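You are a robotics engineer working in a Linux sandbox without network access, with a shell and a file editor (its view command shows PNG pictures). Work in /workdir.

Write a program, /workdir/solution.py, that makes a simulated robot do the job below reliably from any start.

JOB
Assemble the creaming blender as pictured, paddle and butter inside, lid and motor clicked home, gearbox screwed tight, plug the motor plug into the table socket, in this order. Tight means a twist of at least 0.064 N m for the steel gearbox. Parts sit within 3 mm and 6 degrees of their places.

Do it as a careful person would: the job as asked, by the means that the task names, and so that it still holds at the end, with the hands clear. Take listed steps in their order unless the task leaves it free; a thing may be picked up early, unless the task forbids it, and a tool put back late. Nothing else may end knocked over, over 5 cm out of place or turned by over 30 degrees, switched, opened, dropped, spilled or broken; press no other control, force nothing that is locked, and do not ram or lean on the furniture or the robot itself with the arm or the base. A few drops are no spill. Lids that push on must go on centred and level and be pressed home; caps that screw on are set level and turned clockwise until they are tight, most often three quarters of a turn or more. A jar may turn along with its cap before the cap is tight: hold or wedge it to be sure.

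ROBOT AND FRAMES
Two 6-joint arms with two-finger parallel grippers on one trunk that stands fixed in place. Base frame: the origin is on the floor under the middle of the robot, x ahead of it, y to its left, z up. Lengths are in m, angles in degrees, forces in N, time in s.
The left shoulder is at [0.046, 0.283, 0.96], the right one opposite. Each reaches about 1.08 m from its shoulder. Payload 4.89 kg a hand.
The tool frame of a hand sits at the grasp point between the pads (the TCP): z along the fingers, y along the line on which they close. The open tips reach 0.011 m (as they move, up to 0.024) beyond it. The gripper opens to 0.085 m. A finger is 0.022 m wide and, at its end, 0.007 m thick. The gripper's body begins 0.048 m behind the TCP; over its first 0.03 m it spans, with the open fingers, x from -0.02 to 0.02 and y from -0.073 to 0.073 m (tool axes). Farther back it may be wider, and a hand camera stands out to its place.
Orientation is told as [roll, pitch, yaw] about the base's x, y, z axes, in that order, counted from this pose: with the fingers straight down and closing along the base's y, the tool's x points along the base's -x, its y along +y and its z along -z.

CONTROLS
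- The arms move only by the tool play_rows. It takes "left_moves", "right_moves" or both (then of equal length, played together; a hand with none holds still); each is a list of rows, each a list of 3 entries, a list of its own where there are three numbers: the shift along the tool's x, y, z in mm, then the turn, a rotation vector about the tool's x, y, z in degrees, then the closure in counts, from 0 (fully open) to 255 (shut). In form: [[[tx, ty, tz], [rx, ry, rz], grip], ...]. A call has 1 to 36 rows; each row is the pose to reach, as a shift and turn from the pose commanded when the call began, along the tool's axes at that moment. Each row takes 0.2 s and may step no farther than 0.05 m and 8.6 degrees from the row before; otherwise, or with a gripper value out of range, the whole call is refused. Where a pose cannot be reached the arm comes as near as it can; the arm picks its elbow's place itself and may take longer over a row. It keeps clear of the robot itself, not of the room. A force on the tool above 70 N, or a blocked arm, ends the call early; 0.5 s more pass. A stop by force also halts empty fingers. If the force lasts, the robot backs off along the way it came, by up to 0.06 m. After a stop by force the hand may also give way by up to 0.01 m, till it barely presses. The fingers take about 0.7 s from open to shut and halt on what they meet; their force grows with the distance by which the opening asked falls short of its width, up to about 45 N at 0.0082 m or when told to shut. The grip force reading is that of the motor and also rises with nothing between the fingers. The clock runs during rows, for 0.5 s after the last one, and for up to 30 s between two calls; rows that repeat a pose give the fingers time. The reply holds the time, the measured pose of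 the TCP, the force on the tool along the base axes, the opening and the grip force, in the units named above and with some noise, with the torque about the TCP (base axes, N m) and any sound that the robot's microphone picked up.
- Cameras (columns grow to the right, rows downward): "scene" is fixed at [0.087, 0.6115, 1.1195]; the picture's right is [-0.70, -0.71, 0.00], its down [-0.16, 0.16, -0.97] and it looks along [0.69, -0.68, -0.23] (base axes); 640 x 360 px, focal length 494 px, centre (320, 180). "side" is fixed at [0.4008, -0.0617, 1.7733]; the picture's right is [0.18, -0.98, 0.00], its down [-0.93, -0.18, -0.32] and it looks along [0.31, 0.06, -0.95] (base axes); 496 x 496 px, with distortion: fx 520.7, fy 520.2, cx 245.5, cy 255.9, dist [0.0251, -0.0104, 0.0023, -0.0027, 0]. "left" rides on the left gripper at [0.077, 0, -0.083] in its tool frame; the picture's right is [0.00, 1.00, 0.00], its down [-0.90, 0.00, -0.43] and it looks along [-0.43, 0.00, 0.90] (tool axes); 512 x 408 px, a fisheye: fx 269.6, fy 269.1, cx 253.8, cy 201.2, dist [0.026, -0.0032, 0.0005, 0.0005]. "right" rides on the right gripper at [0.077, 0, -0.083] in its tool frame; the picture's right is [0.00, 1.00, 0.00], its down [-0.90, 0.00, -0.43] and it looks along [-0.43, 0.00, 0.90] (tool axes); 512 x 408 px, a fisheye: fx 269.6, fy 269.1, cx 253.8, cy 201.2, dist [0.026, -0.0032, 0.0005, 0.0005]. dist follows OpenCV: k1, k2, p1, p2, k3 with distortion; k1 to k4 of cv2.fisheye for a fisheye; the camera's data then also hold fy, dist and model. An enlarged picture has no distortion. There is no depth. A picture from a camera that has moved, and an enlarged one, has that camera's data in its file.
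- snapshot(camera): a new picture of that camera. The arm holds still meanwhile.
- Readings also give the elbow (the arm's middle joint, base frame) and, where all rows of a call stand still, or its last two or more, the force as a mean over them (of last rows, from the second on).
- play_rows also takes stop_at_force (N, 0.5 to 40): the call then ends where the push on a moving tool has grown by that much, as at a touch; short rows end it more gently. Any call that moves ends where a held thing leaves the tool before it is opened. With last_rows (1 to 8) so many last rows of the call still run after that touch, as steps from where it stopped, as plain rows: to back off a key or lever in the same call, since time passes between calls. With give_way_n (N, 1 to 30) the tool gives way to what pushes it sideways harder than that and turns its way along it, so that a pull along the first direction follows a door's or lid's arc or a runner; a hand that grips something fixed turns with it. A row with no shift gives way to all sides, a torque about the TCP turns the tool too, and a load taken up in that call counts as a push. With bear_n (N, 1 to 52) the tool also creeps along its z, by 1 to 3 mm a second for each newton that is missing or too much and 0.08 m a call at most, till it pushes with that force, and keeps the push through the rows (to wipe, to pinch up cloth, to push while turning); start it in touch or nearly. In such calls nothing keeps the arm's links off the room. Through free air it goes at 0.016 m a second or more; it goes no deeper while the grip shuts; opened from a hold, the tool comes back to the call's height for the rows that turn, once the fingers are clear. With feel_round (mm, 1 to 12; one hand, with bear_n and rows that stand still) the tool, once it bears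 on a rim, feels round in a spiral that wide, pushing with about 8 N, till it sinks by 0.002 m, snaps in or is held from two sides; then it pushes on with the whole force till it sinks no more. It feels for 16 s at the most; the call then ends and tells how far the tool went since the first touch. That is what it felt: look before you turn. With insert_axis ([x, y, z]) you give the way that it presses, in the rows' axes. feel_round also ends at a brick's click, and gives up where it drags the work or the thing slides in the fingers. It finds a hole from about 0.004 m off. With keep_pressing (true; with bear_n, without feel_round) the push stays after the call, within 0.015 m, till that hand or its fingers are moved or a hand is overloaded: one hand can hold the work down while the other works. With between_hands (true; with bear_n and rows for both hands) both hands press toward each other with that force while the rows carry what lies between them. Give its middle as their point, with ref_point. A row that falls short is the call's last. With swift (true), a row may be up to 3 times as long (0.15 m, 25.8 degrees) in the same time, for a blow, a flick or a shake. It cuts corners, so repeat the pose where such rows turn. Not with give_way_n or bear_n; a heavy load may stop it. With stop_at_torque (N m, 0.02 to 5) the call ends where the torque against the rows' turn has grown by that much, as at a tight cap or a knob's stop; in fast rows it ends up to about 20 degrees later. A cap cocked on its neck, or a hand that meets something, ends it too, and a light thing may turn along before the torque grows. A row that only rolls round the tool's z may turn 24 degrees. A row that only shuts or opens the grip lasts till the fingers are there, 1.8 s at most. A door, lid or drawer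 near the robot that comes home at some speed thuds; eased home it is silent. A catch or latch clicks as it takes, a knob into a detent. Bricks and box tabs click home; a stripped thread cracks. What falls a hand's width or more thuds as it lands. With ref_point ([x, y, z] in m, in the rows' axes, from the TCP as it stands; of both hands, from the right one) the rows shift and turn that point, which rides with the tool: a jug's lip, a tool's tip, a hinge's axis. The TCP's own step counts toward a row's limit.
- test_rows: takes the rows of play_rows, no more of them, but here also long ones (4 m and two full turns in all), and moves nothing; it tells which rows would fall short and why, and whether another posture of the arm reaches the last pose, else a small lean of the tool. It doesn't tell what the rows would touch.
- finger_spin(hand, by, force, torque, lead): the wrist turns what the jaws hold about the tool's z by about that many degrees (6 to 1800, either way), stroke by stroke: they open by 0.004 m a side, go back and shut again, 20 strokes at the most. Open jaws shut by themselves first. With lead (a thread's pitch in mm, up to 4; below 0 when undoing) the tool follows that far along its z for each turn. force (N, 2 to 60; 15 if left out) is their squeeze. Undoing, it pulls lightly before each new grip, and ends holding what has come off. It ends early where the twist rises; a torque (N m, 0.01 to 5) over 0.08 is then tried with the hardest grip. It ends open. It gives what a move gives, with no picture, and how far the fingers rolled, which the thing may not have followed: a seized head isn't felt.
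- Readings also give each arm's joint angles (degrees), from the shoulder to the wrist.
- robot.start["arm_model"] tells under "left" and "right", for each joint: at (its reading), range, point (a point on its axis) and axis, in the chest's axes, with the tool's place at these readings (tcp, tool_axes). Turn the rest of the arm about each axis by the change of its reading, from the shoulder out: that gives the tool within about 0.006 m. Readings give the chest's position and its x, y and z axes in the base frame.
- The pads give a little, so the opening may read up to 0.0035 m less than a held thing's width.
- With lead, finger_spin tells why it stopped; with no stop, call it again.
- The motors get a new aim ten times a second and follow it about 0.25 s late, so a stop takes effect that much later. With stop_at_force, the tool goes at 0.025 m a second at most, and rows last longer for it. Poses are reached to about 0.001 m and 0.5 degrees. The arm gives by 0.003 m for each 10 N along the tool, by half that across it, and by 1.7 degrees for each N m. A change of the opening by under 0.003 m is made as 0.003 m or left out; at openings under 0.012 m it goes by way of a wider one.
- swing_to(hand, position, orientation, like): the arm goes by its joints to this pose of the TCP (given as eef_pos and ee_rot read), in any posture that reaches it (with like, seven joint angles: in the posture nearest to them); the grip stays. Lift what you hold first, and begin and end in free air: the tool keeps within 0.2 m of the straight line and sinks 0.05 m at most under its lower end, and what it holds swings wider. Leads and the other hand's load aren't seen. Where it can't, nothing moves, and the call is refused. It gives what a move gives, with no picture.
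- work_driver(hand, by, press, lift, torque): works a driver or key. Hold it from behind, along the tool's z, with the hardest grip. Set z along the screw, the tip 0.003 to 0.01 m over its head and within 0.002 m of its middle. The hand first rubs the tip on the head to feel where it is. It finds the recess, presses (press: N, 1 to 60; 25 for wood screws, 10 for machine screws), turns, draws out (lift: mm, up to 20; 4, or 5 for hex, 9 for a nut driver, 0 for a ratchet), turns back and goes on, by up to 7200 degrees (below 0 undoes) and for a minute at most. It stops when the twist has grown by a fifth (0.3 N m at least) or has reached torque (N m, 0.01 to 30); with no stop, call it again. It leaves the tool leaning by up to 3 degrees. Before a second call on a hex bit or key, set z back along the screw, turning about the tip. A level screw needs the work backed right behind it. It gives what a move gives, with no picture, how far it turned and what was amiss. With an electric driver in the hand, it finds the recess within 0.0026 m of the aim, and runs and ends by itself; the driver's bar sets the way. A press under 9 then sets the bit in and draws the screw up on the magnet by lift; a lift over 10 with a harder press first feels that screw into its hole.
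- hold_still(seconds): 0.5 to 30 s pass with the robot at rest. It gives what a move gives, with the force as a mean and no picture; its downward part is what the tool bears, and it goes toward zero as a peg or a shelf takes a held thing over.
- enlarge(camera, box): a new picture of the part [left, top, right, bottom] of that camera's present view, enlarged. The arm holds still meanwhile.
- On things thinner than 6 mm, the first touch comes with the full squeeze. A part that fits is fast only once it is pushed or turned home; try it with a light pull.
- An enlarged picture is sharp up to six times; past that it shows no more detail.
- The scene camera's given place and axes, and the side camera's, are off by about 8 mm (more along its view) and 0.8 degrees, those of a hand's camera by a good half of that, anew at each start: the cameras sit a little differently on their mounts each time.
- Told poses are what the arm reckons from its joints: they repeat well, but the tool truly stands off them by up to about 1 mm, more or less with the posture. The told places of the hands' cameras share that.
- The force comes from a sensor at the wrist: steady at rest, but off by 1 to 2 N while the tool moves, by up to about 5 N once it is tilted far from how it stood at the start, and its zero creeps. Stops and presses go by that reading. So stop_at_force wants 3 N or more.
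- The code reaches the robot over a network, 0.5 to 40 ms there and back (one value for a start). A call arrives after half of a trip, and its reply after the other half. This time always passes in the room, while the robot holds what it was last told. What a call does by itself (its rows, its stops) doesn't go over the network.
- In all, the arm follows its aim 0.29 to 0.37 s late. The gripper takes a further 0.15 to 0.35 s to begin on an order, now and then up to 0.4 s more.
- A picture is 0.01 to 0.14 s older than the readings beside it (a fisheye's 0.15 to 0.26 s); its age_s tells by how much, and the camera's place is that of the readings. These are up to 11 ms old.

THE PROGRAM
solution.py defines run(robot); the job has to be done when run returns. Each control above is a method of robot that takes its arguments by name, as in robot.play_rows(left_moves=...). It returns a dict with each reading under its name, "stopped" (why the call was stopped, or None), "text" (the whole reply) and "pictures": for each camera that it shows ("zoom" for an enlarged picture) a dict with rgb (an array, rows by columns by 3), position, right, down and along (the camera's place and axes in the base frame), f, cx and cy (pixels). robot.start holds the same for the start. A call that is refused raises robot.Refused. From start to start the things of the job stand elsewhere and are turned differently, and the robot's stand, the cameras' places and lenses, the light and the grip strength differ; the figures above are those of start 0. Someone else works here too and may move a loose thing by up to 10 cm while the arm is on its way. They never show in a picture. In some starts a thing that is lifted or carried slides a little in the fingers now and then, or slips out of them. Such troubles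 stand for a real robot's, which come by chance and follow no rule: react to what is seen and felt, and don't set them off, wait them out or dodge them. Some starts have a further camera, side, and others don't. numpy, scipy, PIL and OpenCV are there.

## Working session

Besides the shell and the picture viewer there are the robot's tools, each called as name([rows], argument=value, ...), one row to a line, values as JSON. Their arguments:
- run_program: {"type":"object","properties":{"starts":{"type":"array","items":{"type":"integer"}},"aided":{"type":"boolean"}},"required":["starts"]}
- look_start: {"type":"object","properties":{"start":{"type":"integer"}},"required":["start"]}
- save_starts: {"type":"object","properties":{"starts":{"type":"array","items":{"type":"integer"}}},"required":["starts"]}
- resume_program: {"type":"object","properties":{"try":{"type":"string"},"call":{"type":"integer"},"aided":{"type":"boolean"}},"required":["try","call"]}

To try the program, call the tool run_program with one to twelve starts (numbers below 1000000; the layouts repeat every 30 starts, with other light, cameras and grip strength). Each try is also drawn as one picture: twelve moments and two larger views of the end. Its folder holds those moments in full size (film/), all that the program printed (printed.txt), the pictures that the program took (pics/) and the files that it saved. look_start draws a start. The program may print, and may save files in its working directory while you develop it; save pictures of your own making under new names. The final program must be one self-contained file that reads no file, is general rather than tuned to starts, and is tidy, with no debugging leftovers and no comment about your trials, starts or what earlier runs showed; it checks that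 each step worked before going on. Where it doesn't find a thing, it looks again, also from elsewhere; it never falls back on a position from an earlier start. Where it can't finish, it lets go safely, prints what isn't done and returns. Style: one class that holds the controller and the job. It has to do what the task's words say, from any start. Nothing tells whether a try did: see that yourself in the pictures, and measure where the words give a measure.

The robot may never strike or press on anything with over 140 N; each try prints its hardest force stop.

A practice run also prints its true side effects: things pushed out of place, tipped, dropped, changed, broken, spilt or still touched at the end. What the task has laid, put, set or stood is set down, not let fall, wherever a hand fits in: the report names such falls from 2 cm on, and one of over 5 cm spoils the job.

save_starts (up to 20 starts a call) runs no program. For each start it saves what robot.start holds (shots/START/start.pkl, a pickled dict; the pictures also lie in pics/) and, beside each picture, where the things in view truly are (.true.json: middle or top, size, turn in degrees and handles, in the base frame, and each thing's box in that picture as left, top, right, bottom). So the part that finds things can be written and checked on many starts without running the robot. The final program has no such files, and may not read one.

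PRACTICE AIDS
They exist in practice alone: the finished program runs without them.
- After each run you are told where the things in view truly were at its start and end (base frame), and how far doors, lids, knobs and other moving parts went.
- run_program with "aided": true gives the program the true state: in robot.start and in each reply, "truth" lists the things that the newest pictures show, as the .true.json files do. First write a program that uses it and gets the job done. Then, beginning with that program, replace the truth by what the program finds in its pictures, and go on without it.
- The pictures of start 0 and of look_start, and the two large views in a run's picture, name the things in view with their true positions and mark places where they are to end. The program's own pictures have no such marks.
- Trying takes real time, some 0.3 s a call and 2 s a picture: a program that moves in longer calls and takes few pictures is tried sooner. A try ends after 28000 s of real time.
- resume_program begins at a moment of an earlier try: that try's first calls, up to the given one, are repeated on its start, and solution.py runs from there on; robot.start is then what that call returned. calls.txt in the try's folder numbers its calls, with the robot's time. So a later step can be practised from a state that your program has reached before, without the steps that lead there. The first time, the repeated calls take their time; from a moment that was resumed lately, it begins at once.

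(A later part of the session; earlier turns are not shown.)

```bash
cd /workdir; ls dev runs; wc -l dev/p*.py dev/dev.py; cat dev/build.sh
```

```text
dev:
base.py
build.sh
cal.py
cam.py
dev.py
e1.py
e2.py
e3.py
e4.py
e5.py
e6.py
e7.py
e8.py
fit.py
kin.py
lay.py
lg.sh
lib.py
lk.py
log.txt
m.py
old_p4.py
p1_geo.py
p2_parts.py
p3_see.py
p4_job.py
t1.py
t10.py
t2.py
t3.py
t4.py
t5.py
t6.py
t7.py
t8.py
t9.py
tune.py

runs:
003_start0
004_start0
005_start0
006_start0
007_start0
008_start0
009_start0
010_start30
010_start32
010_start34
010_start50
010_start51
010_start53
011_start60
012_start61
012_start62
012_start63
012_start64
012_start65
012_start66
013_start63
014_start67
014_start68
014_start69
014_start70
014_start71
014_start72
014_start73
014_start74
  148 dev/p1_geo.py
  181 dev/p2_parts.py
  314 dev/p3_see.py
  814 dev/p4_job.py
   45 dev/dev.py
 1502 total
#!/bin/bash
# build.sh dev [state.pkl|-] [last step]  |  build.sh final
cd /workdir/dev
if [ "$1" = final ]; then cat p1_geo.py p2_parts.py p3_see.py p4_job.py | grep -v '# DEV$' > ../solution.py
else r=None; [ -n "$2" ] && [ "$2" != - ] && r="'$(realpath ../runs/$2)'"; (cat p1_geo.py p2_parts.py p3_see.py p4_job.py dev.py; echo "RESUME=$r; LAST=${3:-99}") > ../solution.py; fi
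python3 -m py_compile ../solution.py && wc -l ../solution.py
```

```bash
cd /workdir; cat dev/p1_geo.py dev/p2_parts.py
```

```text
"""Assembles the creaming blender and plugs it in.

Both hand cameras survey the table and are calibrated on the way. The parts are found by fitting their
outlines to the pictures. Each part is then taken with a grip that is planned for reach and clearance,
measured in the hand, set in place by touch and checked. Poses are 4 x 4 matrices in the base frame.
"""
from collections import namedtuple

import cv2
import numpy as np
from scipy.optimize import least_squares
from scipy.spatial import ConvexHull, cKDTree
from scipy.spatial.distance import cdist
from scipy.spatial.transform import Rotation

X, Y, Z = np.eye(3)
MM = 0.001


# ---------------------------------------------------------------- poses

def unit(v):
    return v / np.linalg.norm(v, axis=-1, keepdims=True)


def pose(p=(0, 0, 0), R=np.eye(3)):
    p, R = np.asarray(p, float), np.asarray(R, float)
    T = np.zeros(np.broadcast_shapes(p.shape[:-1], R.shape[:-2]) + (4, 4))
    T[..., :3, :3], T[..., :3, 3], T[..., 3, 3] = R, p, 1
    return T


def spin(vector):
    """The turn about the origin by a rotation vector in degrees."""
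    vector = np.asarray(vector, float)
    R = Rotation.from_rotvec(vector.reshape(-1, 3), degrees=True).as_matrix()
    return pose(R=R.reshape(vector.shape + (3,)))


def turn(axis, degrees):
    return spin(np.multiply.outer(degrees, axis))


def rotvec(T):
    return Rotation.from_matrix(T[..., :3, :3]).as_rotvec(degrees=True)


def place(T):
    return T[..., :3, 3]


def apply(T, points):
    return points @ np.swapaxes(T[..., :3, :3], -1, -2) + place(T)[..., None, :]


def between(a, b):
    """The pose b as seen from the pose a."""
    return np.linalg.inv(a) @ b


def heading(v):
    return np.degrees(np.arctan2(v[..., 1], v[..., 0]))


def lean(T):
    """The angle of a pose's z axis from the vertical."""
    return np.degrees(np.arccos(np.clip(T[..., 2, 2], -1, 1)))


def gap(a, b):
    """The level distance between two poses."""
    return np.linalg.norm((place(a) - place(b))[..., :2], axis=-1)


def effort(path, step):
    """How many rows it takes to each pose of a path, at a step in metres and a turn to match."""
    moves = between(path[:-1], path[1:])
    rows = np.maximum(np.linalg.norm(place(moves), axis=1), np.linalg.norm(rotvec(moves), axis=1) / 190) / step
    return np.r_[0, np.cumsum(rows + 1e-9)]


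def spaced(path, count):
    """So many poses, evenly spread along a path after its first."""
    run = effort(path, 1)
    at = np.linspace(0, run[-1], count + 1)[1:]
    k = np.clip(np.searchsorted(run, at) - 1, 0, len(path) - 2)
    share, moves = ((at - run[k]) / np.diff(run)[k])[:, None], between(path[k], path[k + 1])
    return path[k] @ pose(place(moves) * share) @ spin(rotvec(moves) * share)


DOWN = turn(Y, 180)


# ---------------------------------------------------------------- the arms

def arm_geometry(model, chest):
    point, axis = np.array(model['point']), np.array(model['axis'])
    side = np.sign(axis[0, 2])
    link = lambda a, b: np.linalg.norm(np.cross(point[b] - point[a], axis[1]))
    return dict(base=point[0] + chest, side=side, upper=link(1, 3), fore=link(3, 4),
                offset=(point[6] - point[0]) @ axis[1], wrist=-side * (point[6] - point[5]) @ axis[5],
                tool=abs((model['tcp'] - point[5]) @ model['tool_axes'][2]),
                limits=np.delete(model['range'], 2, 0))


def joints(arm, T):
    """The six joint angles for tool poses, and the reach that is left over."""
    x, z = T[..., :3, 0], T[..., :3, 2]
    wrist = place(T) - arm['tool'] * z - arm['base']
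    across = np.clip(arm['offset'] / np.hypot(wrist[..., 0], wrist[..., 1]), -1, 1)
    swing = np.arctan2(wrist[..., 1], wrist[..., 0]) - np.arcsin(across)
    out = np.stack([np.cos(swing), np.sin(swing), 0 * swing], -1)
    normal = np.cross(Z, out)
    link = unit(np.cross(z, normal) + 1e-12)
    end = wrist - arm['wrist'] * link
    r, h, a, b = (end * out).sum(-1), end[..., 2], arm['upper'], arm['fore']
    elbow = np.arccos(np.clip((r * r + h * h - a * a - b * b) / (2 * a * b), -1, 1))
    shoulder = np.arctan2(r, h) - np.arctan2(b * np.sin(elbow), a + b * np.cos(elbow))
    pitch = np.pi / 2 + shoulder + elbow - np.arctan2((link * out).sum(-1), link[..., 2])
    yaw = np.arccos(np.clip(arm['side'] * (z * normal).sum(-1), -1, 1))
    roll = arm['side'] * np.arctan2((np.cross(x, link) * z).sum(-1), -(link * x).sum(-1))
    q = np.degrees(np.stack([arm['side'] * swing, shoulder, elbow, pitch, yaw, roll], -1))
    q[..., 3] = (q[..., 3] + 76) % 360 - 76
    return q, a + b - np.hypot(r, h)


def linkage(arm, q):
    """The tool poses for joint angles, and the corners of the arm from the elbow on."""
    swing, shoulder, elbow, pitch, yaw, roll = np.radians(np.moveaxis(q, -1, 0))[..., None]
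    out = np.cos(swing) * X + arm['side'] * np.sin(swing) * Y
    normal = np.cross(Z, out)
    along = lambda angle: np.sin(angle) * out + np.cos(angle) * Z
    bend = arm['base'] + arm['upper'] * along(shoulder)
    end = bend + arm['fore'] * along(shoulder + elbow)
    link = along(np.pi / 2 + shoulder + elbow - pitch)
    knee = end + arm['offset'] * normal
    wrist = knee + arm['wrist'] * link
    z = np.sin(yaw) * np.cross(normal, link) + arm['side'] * np.cos(yaw) * normal
    x = -link * np.cos(roll) + np.cross(link, z) * np.sin(arm['side'] * roll)
    T = pose(wrist + arm['tool'] * z, np.stack([x, np.cross(z, x), z], -1))
    return T, np.stack([bend, end, knee, wrist], -2)


def reaches(arm, T, slack=0.006):
    """Whether the arm takes tool poses with some reach and joint travel to spare, and its wrist well bent."""
    q, left = joints(arm, T)
    within = (q > arm['limits'][:, 0] + 6) & (q < arm['limits'][:, 1] - 6)
    return within.all(-1) & (left > slack) & (np.abs(q[..., 4] - 90) < 68)


# ---------------------------------------------------------------- the parts (sizes in mm)

def ring(radius, z, count=48):
    a = np.linspace(0, 2 * np.pi, count, endpoint=False)
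    return np.c_[radius * np.cos(a), radius * np.sin(a), np.full(count, float(z))] * MM


def square(half, z):
    side = np.c_[np.full(12, half), np.linspace(-0.8, 0.8, 12) * half, np.full(12, z)] * MM
    return apply(turn(Z, [0, 90, 180, 270]), side).reshape(-1, 3)


def turned(*profile):
    """The convex pieces of a round body, from its (radius, height) profile."""
    return [np.vstack([ring(*a), ring(*b)]) for a, b in zip(profile, profile[1:])]


def block(size, middle, radius):
    """A box with rounded edges."""
    k = np.arange(90) + 0.5
    h = 1 - k / 45
    ball = np.c_[np.sqrt(1 - h * h) * np.cos(2.4 * k), np.sqrt(1 - h * h) * np.sin(2.4 * k), h]
    corners = 2 * np.array(list(np.ndindex(2, 2, 2))) - 1
    points = [c * (np.array(size) / 2 - radius) + radius * np.vstack([ball[(ball * c > 0).all(1)], np.diag(c)])
              for c in corners]
    return (np.vstack(points) + middle) * MM


def along_x(points, y, z):
    return apply(pose([0, y * MM, z * MM]) @ turn(Y, 90), points)


def shape(solids=(), sign=0, marks=(), bands=()):
    """Convex pieces, circles on a face and circles round a side. A sign tells a bright (1) from a dark (-1) inside."""
    return dict(solids=list(solids), sign=sign, marks=list(marks), bands=list(bands),
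                middle=np.vstack(list(solids) + [mark for mark, _ in marks]).mean(0))


def pad(y):
    """The dark face of an open finger, in the tool's frame."""
    corners = [apply(pose(np.multiply([x, y + side, 7], MM)) @ turn(X, 90), ring(4, 0, 16))
               for x in (-7, 7) for side in (-0.6, 0.6)]
    return np.vstack(corners + [block((22, 0, 0), (0, y, -26.5), 0)])


SHAPES = dict(
    pads=shape([pad(-43.45), pad(43.45)], -1),
    tub=shape(marks=[(ring(62.3, 85, 72), 1), (ring(58.7, 85, 72), -1)]),
    paddle=shape(turned((11, 0), (12, 1), (12, 5), (8, 18), (8, 67), (4.5, 71), (4.5, 87.5), (2.5, 92))
                 + [block((44, 4, 18), (x, 0, 11), 1.4) for x in (-30, 30)], 0, [(ring(8, 67, 24), 0)]),
    butter=shape([block((26, 26, 26), (0, 0, 13), 2)], 1, [(square(12.4, 25.4), 0)]),
    lid=shape(turned((66.4, 0), (66.5, 11.5), (64.3, 14)) + turned((21, 14), (21, 32.5), (19.6, 34)),
              marks=[(ring(5.5, 34, 32), -1), (ring(19.6, 34), 0)]),
    gearbox=shape(turned((25.5, 0), (26.5, 1), (26.7, 14), (25.1, 44), (24, 46)),
                  marks=[(ring(24, 46), 0), (ring(16.5, 46), 0), (ring(14.5, 44), 0)]),
    motor=shape(turned((12, 0), (13.8, 2), (13.8, 15)) + turned((6, 174), (4, 188))
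                + turned((22.6, 15), (25.5, 27), (27, 55), (26, 87), (22.4, 120.5), (22.2, 147), (23.5, 161), (19, 174)),
                bands=[ring(22.2, 147.3), ring(22.6, 15)]),
    plug=shape([block((34, 36, 18), (0, 0, 9), 5), along_x(turned((4, -29), (6, -17))[0], 0, 9)]
               + [along_x(pin, y, 9) for y in (-9.5, 9.5) for pin in turned((2, 17), (2, 35), (1, 36))]),
    socket=shape([block((9.4, 84, 84), (4.7, 0, 44), 3), block((51, 92.4, 86), (35.5, 0, 43), 4.5)], 1,
                 [(along_x(ring(2.7, 0, 20), y, 44)[::-1], -1) for y in (-9.5, 9.5)]
                 + [(along_x(ring(r, 0, 36), 0, 44)[::-1], sign) for r, sign in ((24.2, 1), (25.3, -1))]),
    holder=shape(turned((45, 0), (45, 6), (30, 20)), marks=[(ring(30, 20), 0)]),
)

def rest(x, z, pitch, roll=0):
    return pose([x * MM, 0, z * MM]) @ turn(Y, pitch) @ turn(Z, roll)


# The ways a part rests on the table: its pose, the heights at which its outline is sharp, the turn to search.
RESTS = dict(
    tub=[(pose(), [85], 0)],
    socket=[(pose(), [85], 180)],
    holder=[(pose(), [10], 0)],
    lid=[(pose(), [10], 0), (rest(0, 34, 180), [30], 0)],
    gearbox=[(pose(), [46], 0), (rest(0, 46, 180), [46], 0), (rest(-23, 27.5, 93), [26], 360)],
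    motor=[(rest(0, 4, 0), [165], 0), (rest(-94, 29, 92, 180), [25], 360)],
    plug=[(pose(), [10], 360)],
    paddle=[(pose(), [3, 20, 65], 180), (rest(-30, 12.3, 93.7, 90), [10], 360)],
    butter=[(rest(0, 3, 0), [25], 90)],
)

# The height of each part's foot over the tub's when it is home.
SEATS = dict(tub=0, paddle=6 * MM, butter=6 * MM, lid=75 * MM, gearbox=89 * MM, motor=120 * MM)


def skin(solids, spacing=4 * MM):
    """Points spread over the surface of convex pieces."""
    points = []
    for solid in solids:
        for a, b, c in solid[ConvexHull(solid, qhull_options='QJ').simplices]:
            n = int(np.linalg.norm([b - a, c - a, c - b], axis=1).max() / spacing * 1.5) + 2
            u, v = np.array(np.triu_indices(n)) / (n - 1)
            points.append(a + np.outer(u, b - c) + np.outer(v, c - a))
    points = np.vstack(points)
    return points[np.unique(np.round(points / spacing), axis=0, return_index=True)[1]]


SKINS = {kind: skin(SHAPES[kind]['solids']) for kind in RESTS if kind != 'tub'}
SKINS['tub'] = np.vstack([ring(r, z, 96) for z in range(5, 86, 4) for r in (59, 62)])


# ---------------------------------------------------------------- the hand

OPEN = 85 * MM


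def tip(opening):
    """How far the fingertips reach beyond the grasp point."""
    return np.sqrt(0.0575 ** 2 - (opening / 2 - 0.0055) ** 2) - 0.033


def hand_balls(opening):
    """The hand as balls (x, y, z, radius) in the tool's frame."""
    y, z = opening / MM / 2, tip(opening) / MM
    chain = lambda a, b, count, xs, radius: [(x, side * v, w, radius) for v, w in np.linspace(a, b, count)
                                             for x in xs for side in (-1, 1)]
    return MM * np.array(
        chain((y + 3.7, z - 4), (y + 3.7, z - 34), 5, (-7, 0, 7), 4)
        + chain((y + 5, z - 18), (y + 10, z - 44), 3, (-3, 3), 6)
        + chain((y + 22, z - 53), (56, -76), 3, (-6, 6), 8)
        + chain((y + 7, z - 47), (16, -72), 3, (-12, 0, 12), 7.5)
        + chain((12, -58), (28, -70), 2, (-10, 10), 10)
        + [(0, 0, z, 38) for z in (-108, -130, -155)] + [(0, 0, z, 45) for z in (-190, -242)]
        + [(-40, -12, -107, 19), (-40, 12, -107, 19), (82, 0, -97, 23), (55, 0, -115, 12)])


def grips(point, beyond, width, tilts, rise=True):
    """Tool poses that close along y on a part, the tips a little beyond a point, leaning by each of the tilts.

    With rise, the point is the lowest that a fingertip may come to.
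    """
    tilts = np.array(tilts, float)
    angle = np.radians(tilts)
    lift = rise * (beyond * np.cos(angle) + 9 * np.abs(np.sin(angle)))
    return (pose((point + np.outer(lift, Z)) * MM) @ turn(Y, -tilts) @ DOWN
            @ pose([0, 0, beyond * MM - tip(width * MM)]))


ROUND = turn(Z, np.arange(0, 360, 10))
LEANS = [0, 10, -10, 20, -20, 30, -30, 40, -40]
FLIP = turn(Z, 180)
ALONG_MOTOR = pose([0, 0, 80 * MM]) @ turn(Y, 90)
ROCKED = pose(9 * MM * Z) @ turn(X, [0, 12, -12]) @ pose(-9 * MM * Z)

# The turns under which a part grips the same, its grips (best first), its width there and the opening to come with.
Grips = namedtuple('Grips', 'turns holds width opening')

# The grips in which the parts are put in their places.
FITTING = dict(
    tub=Grips(ROUND, grips((0, 60.5, 64), 12, 4, LEANS), 4 * MM, 30 * MM),
    paddle=Grips(ROUND, np.vstack([grips((0, 0, z), 14, 16, LEANS) for z in (46, 54)]), 16 * MM, 40 * MM),
    butter=Grips(ROUND[::9], grips((-5, 0, 18), 0, 26, [0]) @ turn(Z, [0, 180]), 26 * MM, 38 * MM),
    lid=Grips(ROUND, grips((0, 0, 17), 8, 42, LEANS), 42 * MM, 60 * MM),
    gearbox=Grips(ROUND, grips((0, 0, 18), 12, 52, LEANS), 52 * MM, 68 * MM),
    motor=Grips(ROUND, ALONG_MOTOR @ grips((0, 0, 0), 14, 52, [30, 35, 25, 40, 20, 45, 15, 10, 5, 0], False) @ FLIP,
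                52 * MM, 68 * MM),
    plug=Grips(ROCKED, grips((-2, 0, 3), 6, 36, [20, 15, 25, 30]), 36 * MM, 50 * MM),
)

# The grips for only moving a part that lies out of reach or hemmed in.
MOVING = dict(
    FITTING,
    butter=FITTING['butter']._replace(holds=grips((0, 0, 8), 4, 26, LEANS)),
    lid=FITTING['lid']._replace(holds=grips((0, 0, 17), 8, 42, LEANS + [50, -50])),
    gearbox=FITTING['gearbox']._replace(holds=grips((0, 0, 14), 12, 52, LEANS + [50, -50, 60, -60])),
    paddle=FITTING['paddle']._replace(holds=grips((0, 0, 40), 10, 16, LEANS + [50, -50, 60, -60])),
    motor=FITTING['motor']._replace(holds=(ALONG_MOTOR @ grips((0, 0, 0), 14, 52, [0, 15, -15, 30, -30, 45, -45], False)
                                           [:, None] @ turn(Z, [180, 0])).reshape(-1, 4, 4)),
    plug=FITTING['plug']._replace(holds=(grips((-2, 0, 3), 6, 36, LEANS)[:, None] @ turn(Z, [0, 180])).reshape(-1, 4, 4)),
)

# The grips for picking up a part that has fallen over.
RIGHTING = dict(
    paddle=FITTING['paddle']._replace(holds=grips((0, 0, 34), 5, 16, [90, -90, 105, -105, 75, -75, 120, -120], False)),
    lid=Grips(ROUND, turn(Y, 180) @ grips((0, 64.5, -8), 4, 4, [0, 15, -15, 30, -30]), 4 * MM, 20 * MM),
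    gearbox=FITTING['gearbox']._replace(holds=grips((0, 0, 16), 8, 52, np.arange(180, -180, -15), False)),
)
```

```bash
cd /workdir; cat dev/p3_see.py
```

```text
# ---------------------------------------------------------------- seeing

def camera_pose(picture):
    return pose(picture['position'], np.transpose([picture[k] for k in ('right', 'down', 'along')]))


def project(picture, points):
    """The pixels (as array indices) at which points show."""
    v = (points - place(picture['eye'])) @ picture['eye'][:3, :3]
    r = np.hypot(v[..., 0], v[..., 1]) + 1e-12
    if picture.get('model') == 'fisheye':
        angle = np.arctan2(r, v[..., 2])
        scale = angle * np.polyval([*picture['dist'][::-1], 1], angle ** 2) / r
    else:
        scale = 1 / np.maximum(v[..., 2], 1e-3)
    focal = np.array([picture['f'], picture.get('fy', picture['f'])])
    return v[..., :2] * scale[..., None] * focal + [picture['cx'] - 0.5, picture['cy'] - 0.5]


def rays(picture, pixels):
    """The directions of a fisheye's pixels in the camera's own axes."""
    xy = (pixels + 0.5 - [picture['cx'], picture['cy']]) / [picture['f'], picture['fy']]
    angle = r = np.linalg.norm(xy, axis=1) + 1e-12
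    for _ in range(6):
        angle = r / np.polyval([*picture['dist'][::-1], 1], angle ** 2)
    return np.c_[xy * (np.sin(angle) / r)[:, None], np.cos(angle)]


def sample(image, pixels, **border):
    return cv2.remap(image, pixels.astype(np.float32), None, cv2.INTER_LINEAR, **border)


def in_view(picture, points, cover=None):
    """Which points lie in the picture and behind none of the covering balls."""
    at = project(picture, points)
    seen = (at > 3).all(1) & (at < np.array(picture['rgb'].shape[1::-1]) - 4).all(1)
    if cover is not None:
        ways, balls = points - place(picture['eye']), cover[:, :3] - place(picture['eye'])
        depth = unit(ways) @ balls.T
        seen &= ~(((balls ** 2).sum(1) - depth ** 2 < cover[:, 3] ** 2) & (depth > 0)
                  & (depth < np.linalg.norm(ways, axis=1)[:, None] + 2 * MM)).any(1)
    return seen


def outline(model, T, eye, count=140):
    """Points on the edges that a shape shows to an eye, with their outward directions and signs."""
    eye = apply(np.linalg.inv(T), eye[None])[0]
    found = []
    if model['solids']:
        look = unit(model['middle'] - eye)
        side = unit(np.cross(look, np.eye(3)[np.argmin(np.abs(look))]))
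        plane = np.array([side, np.cross(look, side)])
        flat = lambda v: (v - eye) @ plane.T / ((v - eye) @ look)[:, None]
        hulls = []
        for solid in model['solids']:
            rim = solid[cv2.convexHull((flat(solid) * 1e3).astype(np.float32), returnPoints=False)[:, 0]]
            edge = np.roll(flat(rim), -1, 0) - flat(rim)
            length = np.linalg.norm(edge, axis=1) + 1e-12
            normal = np.c_[edge[:, 1], -edge[:, 0]] / length[:, None]
            hulls.append((rim, length, normal, (flat(rim) * normal).sum(1)))
        step = 2 * np.ptp(flat(np.vstack([hull[0] for hull in hulls])), axis=0).sum() / count
        for i, (rim, length, normal, _) in enumerate(hulls):
            run = np.r_[0, np.cumsum(length)]
            at = np.arange(step / 2, run[-1], step)
            k = np.searchsorted(run, at) - 1
            edge = (np.roll(rim, -1, 0) - rim)[k]
            points = rim[k] + edge * ((at - run[k]) / length[k])[:, None]
            out = np.cross(edge, points - eye)
            out *= np.sign((out * (normal[k] @ plane)).sum(1))[:, None]
            bare = np.ones(len(k), bool)
            for j, (_, _, other, offset) in enumerate(hulls):
                bare &= (flat(points) @ other.T - offset).max(1) > (1e-4 if j < i else -1e-4) - (j == i)
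                bare &= ((flat(points) + 1e-3 * normal[k]) @ other.T - offset).max(1) > 0
            found.append((points[bare], out[bare], np.full(bare.sum(), model['sign'])))
    for points, sign in model['marks']:
        out = np.cross(np.roll(points, -1, 0) - np.roll(points, 1, 0), points - eye)
        if (out * (points - points.mean(0))).sum() < 0:
            found.append((points, -out, np.full(len(points), sign)))
    for points in model['bands']:
        out = np.cross(np.roll(points, -1, 0) - np.roll(points, 1, 0), points - eye)
        near = (unit(points - points.mean(0)) * unit(eye - points)).sum(1) > 0.3
        found.append((points[near], out[near], np.zeros(near.sum())))
    points, out, signs = map(np.concatenate, zip(*found))
    return apply(T, points), unit(out) @ T[:3, :3].T, signs


def edges(picture, points, out, signs, reach):
    """The five strongest edges across each outline point: their offsets and strengths, and a pixel's size."""
    pixel = 1.0 if picture.get('model') else 2.0
    if 'soft' not in picture:
        picture['soft'] = cv2.GaussianBlur(picture['rgb'].astype(np.float32), (0, 0), 0.6 * pixel)
    at = project(picture, points)
    way = (project(picture, points + out * MM) - at) / MM
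    size = 1 / (np.linalg.norm(way, axis=1) + 1e-9)
    step = np.maximum(reach / 16, size * pixel / 2)[:, None]
    k = np.arange(-18, 19)
    line = at[:, None] + way[:, None] * (step * k)[..., None]
    aside = (np.c_[-way[:, 1], way[:, 0]] * size[:, None])[:, None]
    colour = sum(sample(picture['soft'], line + o * aside, borderMode=cv2.BORDER_REPLICATE)
                 for o in (-1.5, 0, 1.5)) / 3
    inner, outer = colour[:, :-2], colour[:, 2:]
    change = (inner - outer) / ((inner + outer).mean(2, keepdims=True) / 2 + 25)
    strength = np.sqrt(change.mean(2) ** 2 + 4 * change.var(2)) * (signs[:, None] * change.mean(2) >= 0)
    a, b, c = strength[:, :-2], strength[:, 1:-1], strength[:, 2:]
    peak = b * ((b > a) & (b >= c))
    offset = (k[2:-2] + (peak > 0) * 0.5 * (a - c) / np.minimum(a - 2 * b + c, -1e-9)) * step
    best = np.argsort(-peak, 1)[:, :5]
    peak, offset = np.take_along_axis(peak, best, 1), np.take_along_axis(offset, best, 1)
    return offset, peak ** 2 / (peak ** 2 + 0.05 ** 2), size


def fit(model, T, pictures, spread, reach=0.008, count=140, axes=np.eye(4), cover=None):
    """Moves a shape onto its edges in the pictures. Returns its pose and the share of its outline that was found.

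    spread holds how far it may be off, in mm and degrees, along and about the given axes.
    """
    spread = np.maximum(np.r_[np.multiply(spread[:3], MM), np.radians(spread[3:])], 1e-7)
    axes, moved, rng = axes[:3, :3], np.zeros(6), np.random.default_rng(0)
    while True:
        pivot, found = apply(T, model['middle'][None])[0], []
        for picture in pictures:
            points, out, signs = outline(model, T, place(picture['eye']), count)
            offset, weight, size = edges(picture, points, out, signs, reach)
            seen = in_view(picture, points, cover)
            slope = np.c_[out @ axes, np.cross(points - pivot, out) @ axes]
            found.append((slope[seen], offset[seen], weight[seen], size[seen]))
        slope, offset, weight, size = map(np.concatenate, zip(*found))
        if len(slope) < 20:
            return T, 0.0
        blur = np.maximum(0.8 * size, max(reach / 6, 0.25 * MM))[:, None]
        match = lambda x: weight * np.exp(-0.5 * (((x @ slope.T)[..., None] - offset) / blur) ** 2)
        range_ = np.linalg.cholesky(np.linalg.inv(slope.T @ slope / len(slope) * (6 / reach) ** 2
                                                  + np.diag(spread ** -2)))
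        x = np.zeros(6)
        for scale in (1.5, 0.75, 0.4):
            trials = x + np.vstack([np.zeros(6), rng.normal(size=(150, 6)) @ range_.T * scale])
            x = trials[np.argmax(match(trials).max(2).mean(1) - 0.01 * (((trials + moved) / spread) ** 2).sum(1))]
        for _ in range(8):
            score = match(x)
            aim, score = offset[np.arange(len(offset)), score.argmax(1)], score.max(1)
            pull = slope.T * score / blur[:, 0] ** 2 / len(slope)
            x = np.linalg.solve(pull @ slope + np.diag(0.03 / spread ** 2), pull @ aim - 0.03 * moved / spread ** 2)
        moved += x
        T = pose(pivot + axes @ x[:3]) @ spin(np.degrees(axes @ x[3:])) @ pose(-pivot) @ T
        if reach < 0.002:
            return T, float(score.mean())
        reach /= 2


def matched_rays(pictures):
    """Pairs of rays that meet in the same spot of the room: the two pictures' numbers and the two rays."""
    features = []
    for picture in pictures:
        grey = cv2.cvtColor(picture['rgb'], cv2.COLOR_RGB2GRAY)
        finder = cv2.SIFT_create(contrastThreshold=0.012, enable_precise_upscale=True)
        spots, looks = finder.detectAndCompute(grey, beside_fingers(grey.shape).astype(np.uint8))
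        small = np.array([spot.size < 9 for spot in spots])
        features.append((rays(picture, np.array([spot.pt for spot in spots])[small]),
                         np.sqrt(looks / looks.sum(1, keepdims=True))[small]))
    pairs = []
    for i, j in zip(*np.triu_indices(len(pictures), 1)):
        (a, a_looks), (b, b_looks), A, B = features[i], features[j], pictures[i]['eye'], pictures[j]['eye']
        planes = unit(np.cross(place(A) - place(B), a @ A[:3, :3].T))
        alike = a_looks @ b_looks.T * (np.abs(planes @ B[:3, :3] @ b.T) < 0.07)
        best = alike.argmax(1)
        second, first = np.sqrt(np.maximum(2 - 2 * np.sort(alike, 1)[:, -2:], 0)).T
        good = (alike.argmax(0)[best] == np.arange(len(a))) & (first < 0.75 * second) & (first < 0.5)
        pairs.append((np.full(good.sum(), i), np.full(good.sum(), j), a[good], b[best[good]]))
    return map(np.concatenate, zip(*pairs))


def beside_fingers(size):
    """The part of a hand camera's picture that the open hand leaves free."""
    free = np.ones(size[:2], bool)
    free[235:, :180] = free[235:, -180:] = free[370:] = False
    return free


def calibrate(pictures):
    """How a hand camera truly sits against its told pose: the room gives its turn, its open fingers its place."""
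    first = pictures[0]
    i, j, a, b = matched_rays(pictures)
    told = np.array([picture['eye'] for picture in pictures])

    def misses(mount):
        eyes = told @ mount
        u, v = np.einsum('nij,nj->ni', eyes[i, :3, :3], a), np.einsum('nij,nj->ni', eyes[j, :3, :3], b)
        m, n = np.cross(place(eyes[i]) - place(eyes[j]), u), np.cross(place(eyes[i]) - place(eyes[j]), v)
        return first['f'] * (m * v).sum(1) / np.sqrt((m * m + n * n).sum(1))

    def solve(mount, unknowns):
        x = np.zeros(unknowns)
        for scale in (3, 1, 0.3):
            x = least_squares(lambda x: np.r_[misses(mount(x)), x / 20], x, loss='cauchy', f_scale=scale).x
        return mount(x)

    rough = solve(lambda x: pose(x[:3] * MM) @ spin(x[3:]), 6)
    fingers = dict(first, eye=first['eye'] @ rough, rgb=np.median([picture['rgb'] for picture in pictures], 0))
    pads, quality = fit(SHAPES['pads'], first['tool'], [fingers], (3, 3, 3, 0, 0, 0), 0.004)
    if quality < 0.4:
        return rough
    true, seen = place(between(first['eye'], first['tool'])), place(between(fingers['eye'], pads))
    return solve(lambda x: pose(true) @ spin(x) @ pose(-seen), 3)


GRID = 2 * MM
FIELD = np.stack(np.meshgrid(np.arange(0.46, 1.16, GRID), np.arange(-0.44, 0.56, GRID), indexing='ij'), -1)


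def level(pictures, height):
    """The table's field from above, sharp at one height: the median of the pictures' balanced log colours."""
    points = np.dstack([FIELD, np.full(FIELD.shape[:2], height)])
    views = []
    for picture in pictures:
        if 'tones' not in picture:
            tones = np.log(picture['rgb'].astype(np.float32) + 4)
            tones[~beside_fingers(tones.shape)] = np.nan
            picture['tones'] = tones - np.nanmedian(sample(tones, project(picture, points[110:250, 130:360]),
                                                           borderValue=[np.nan] * 3), (0, 1))
        views.append(sample(picture['tones'], project(picture, points), borderValue=[np.nan] * 3))
    views = np.sort(views, 0)
    count = np.isfinite(views).sum(0, keepdims=True)
    return np.take_along_axis(views, np.vstack([(count - 1) // 2, count // 2]) % len(views), 0).mean(0)


def grain(image):
    """For each cell, how clearly an edge runs through it and which way, as a doubled angle."""
    slope = cv2.Sobel(image, cv2.CV_32F, 0, 1) / 8 + 1j * cv2.Sobel(image, cv2.CV_32F, 1, 0) / 8
    doubled = np.nan_to_num(slope.mean(2) ** 2 + 4 * ((slope - slope.mean(2, keepdims=True)) ** 2).mean(2))
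    doubled /= np.abs(doubled) + 0.04 ** 2
    return [cv2.GaussianBlur(part.astype(np.float32), (0, 0), 0.8) for part in (doubled.real, doubled.imag)]


def likely_places(model, rest, edge_maps, span, allowed, count):
    """The best (score, x, y, yaw) matches of a shape's outline from above, with an edge map for each height."""
    points, out, _ = outline(model, rest, np.array([0, 0, 0.8]), 200)
    layer = np.abs(points[:, 2:] / MM - list(edge_maps)).argmin(1)
    half = int(np.linalg.norm(points[:, :2], axis=1).max() / GRID) + 2
    best, best_yaw = np.full(allowed.shape, -1.0), np.zeros(allowed.shape)
    for yaw in np.arange(-span / 2, span / 2 + 1, 100 / half):
        spots = np.round(apply(turn(Z, yaw), points)[:, :2] / GRID).astype(int) + half
        score = 0
        for k, edge_map in enumerate(edge_maps.values()):
            stamp = np.zeros((2 * half + 1, 2 * half + 1), complex)
            np.add.at(stamp, tuple(spots[layer == k].T), np.exp(2j * np.radians(heading(out[layer == k]) + yaw)))
            for a, b in zip(edge_map, (stamp.real, stamp.imag)):
                score += cv2.filter2D(a, -1, b, borderType=cv2.BORDER_CONSTANT) / (layer == k).sum() / len(edge_maps)
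        best_yaw[score > best] = yaw
        best = np.maximum(best, score)
    best[~allowed] = -1
    found = []
    while len(found) < count and best.max() > 0:
        cell = np.unravel_index(best.argmax(), best.shape)
        found.append((best[cell], *FIELD[cell], best_yaw[cell]))
        best[np.linalg.norm(FIELD - FIELD[cell], axis=2) < 0.015] = -1
    return found


def cells(points):
    """The indices of the field's cells under points."""
    index = np.round((points[..., :2] - FIELD[0, 0]) / GRID).astype(int)
    return tuple(np.moveaxis(np.clip(index, 0, np.array(FIELD.shape[:2]) - 1), -1, 0))


def around(T, radius):
    return np.linalg.norm(FIELD - place(T)[:2], axis=2) < radius


def disc(radius):
    return cv2.getStructuringElement(cv2.MORPH_ELLIPSE, (2 * int(radius / GRID) + 1,) * 2)


def footprint(points, margin):
    """The cells under a part, and up to a margin around it."""
    mask = cv2.fillConvexPoly(np.zeros(FIELD.shape[:2], np.uint8), cv2.convexHull(np.c_[cells(points)[::-1]]), 1)
    return cv2.dilate(mask, disc(margin)) > 0


def patches(mask, width, area):
    """The parts of a mask that are at least so wide and so large, each as its cells' places."""
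    count, labels = cv2.connectedComponents(cv2.morphologyEx(mask.astype(np.uint8), cv2.MORPH_OPEN, disc(width / 2)))
    return [FIELD[labels == k] for k in range(1, count) if (labels == k).sum() * GRID ** 2 > area]


def table_top(tones):
    """From a level picture of the table: where it is bare, and where it extends."""
    with np.errstate(invalid='ignore'):
        bare = (tones.std(2) < 0.06) & (np.abs(tones.mean(2) + 0.05) < 0.3)
    extent = cv2.erode(footprint(np.vstack(patches(bare, 0.02, 0.01)), 0).astype(np.uint8), disc(0.008)) > 0
    return bare & extent, extent


def things(covered, area):
    """The corners of each thing of at least some area that covers a part of the table."""
    covered = cv2.morphologyEx(covered.astype(np.uint8), cv2.MORPH_CLOSE, disc(0.012))
    return [patch[ConvexHull(patch).vertices] for patch in patches(covered, 0.04, area)]


def wall(corners, foot):
    """Points on an upright wall through some corners."""
    line = np.vstack([np.linspace(a, b, int(np.linalg.norm(a - b) / 0.008) + 2)
                      for a, b in zip(corners, np.roll(corners, 1, 0))])
    return np.vstack([np.c_[line, np.full(len(line), foot + z)] for z in np.arange(0, 0.2, 0.01)])


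def cord_near(pictures, tub):
    """Whether a bright line runs over the tub's mouth."""
    for height in (0.082, 0.09, 0.098):
        tones = np.nan_to_num(level(pictures, tub[2, 3] + height).mean(2))
        if (cv2.morphologyEx(tones, cv2.MORPH_TOPHAT, disc(0.008))[around(tub, 0.05)] > 0.25).sum() > 25:
            return True
    return False
```

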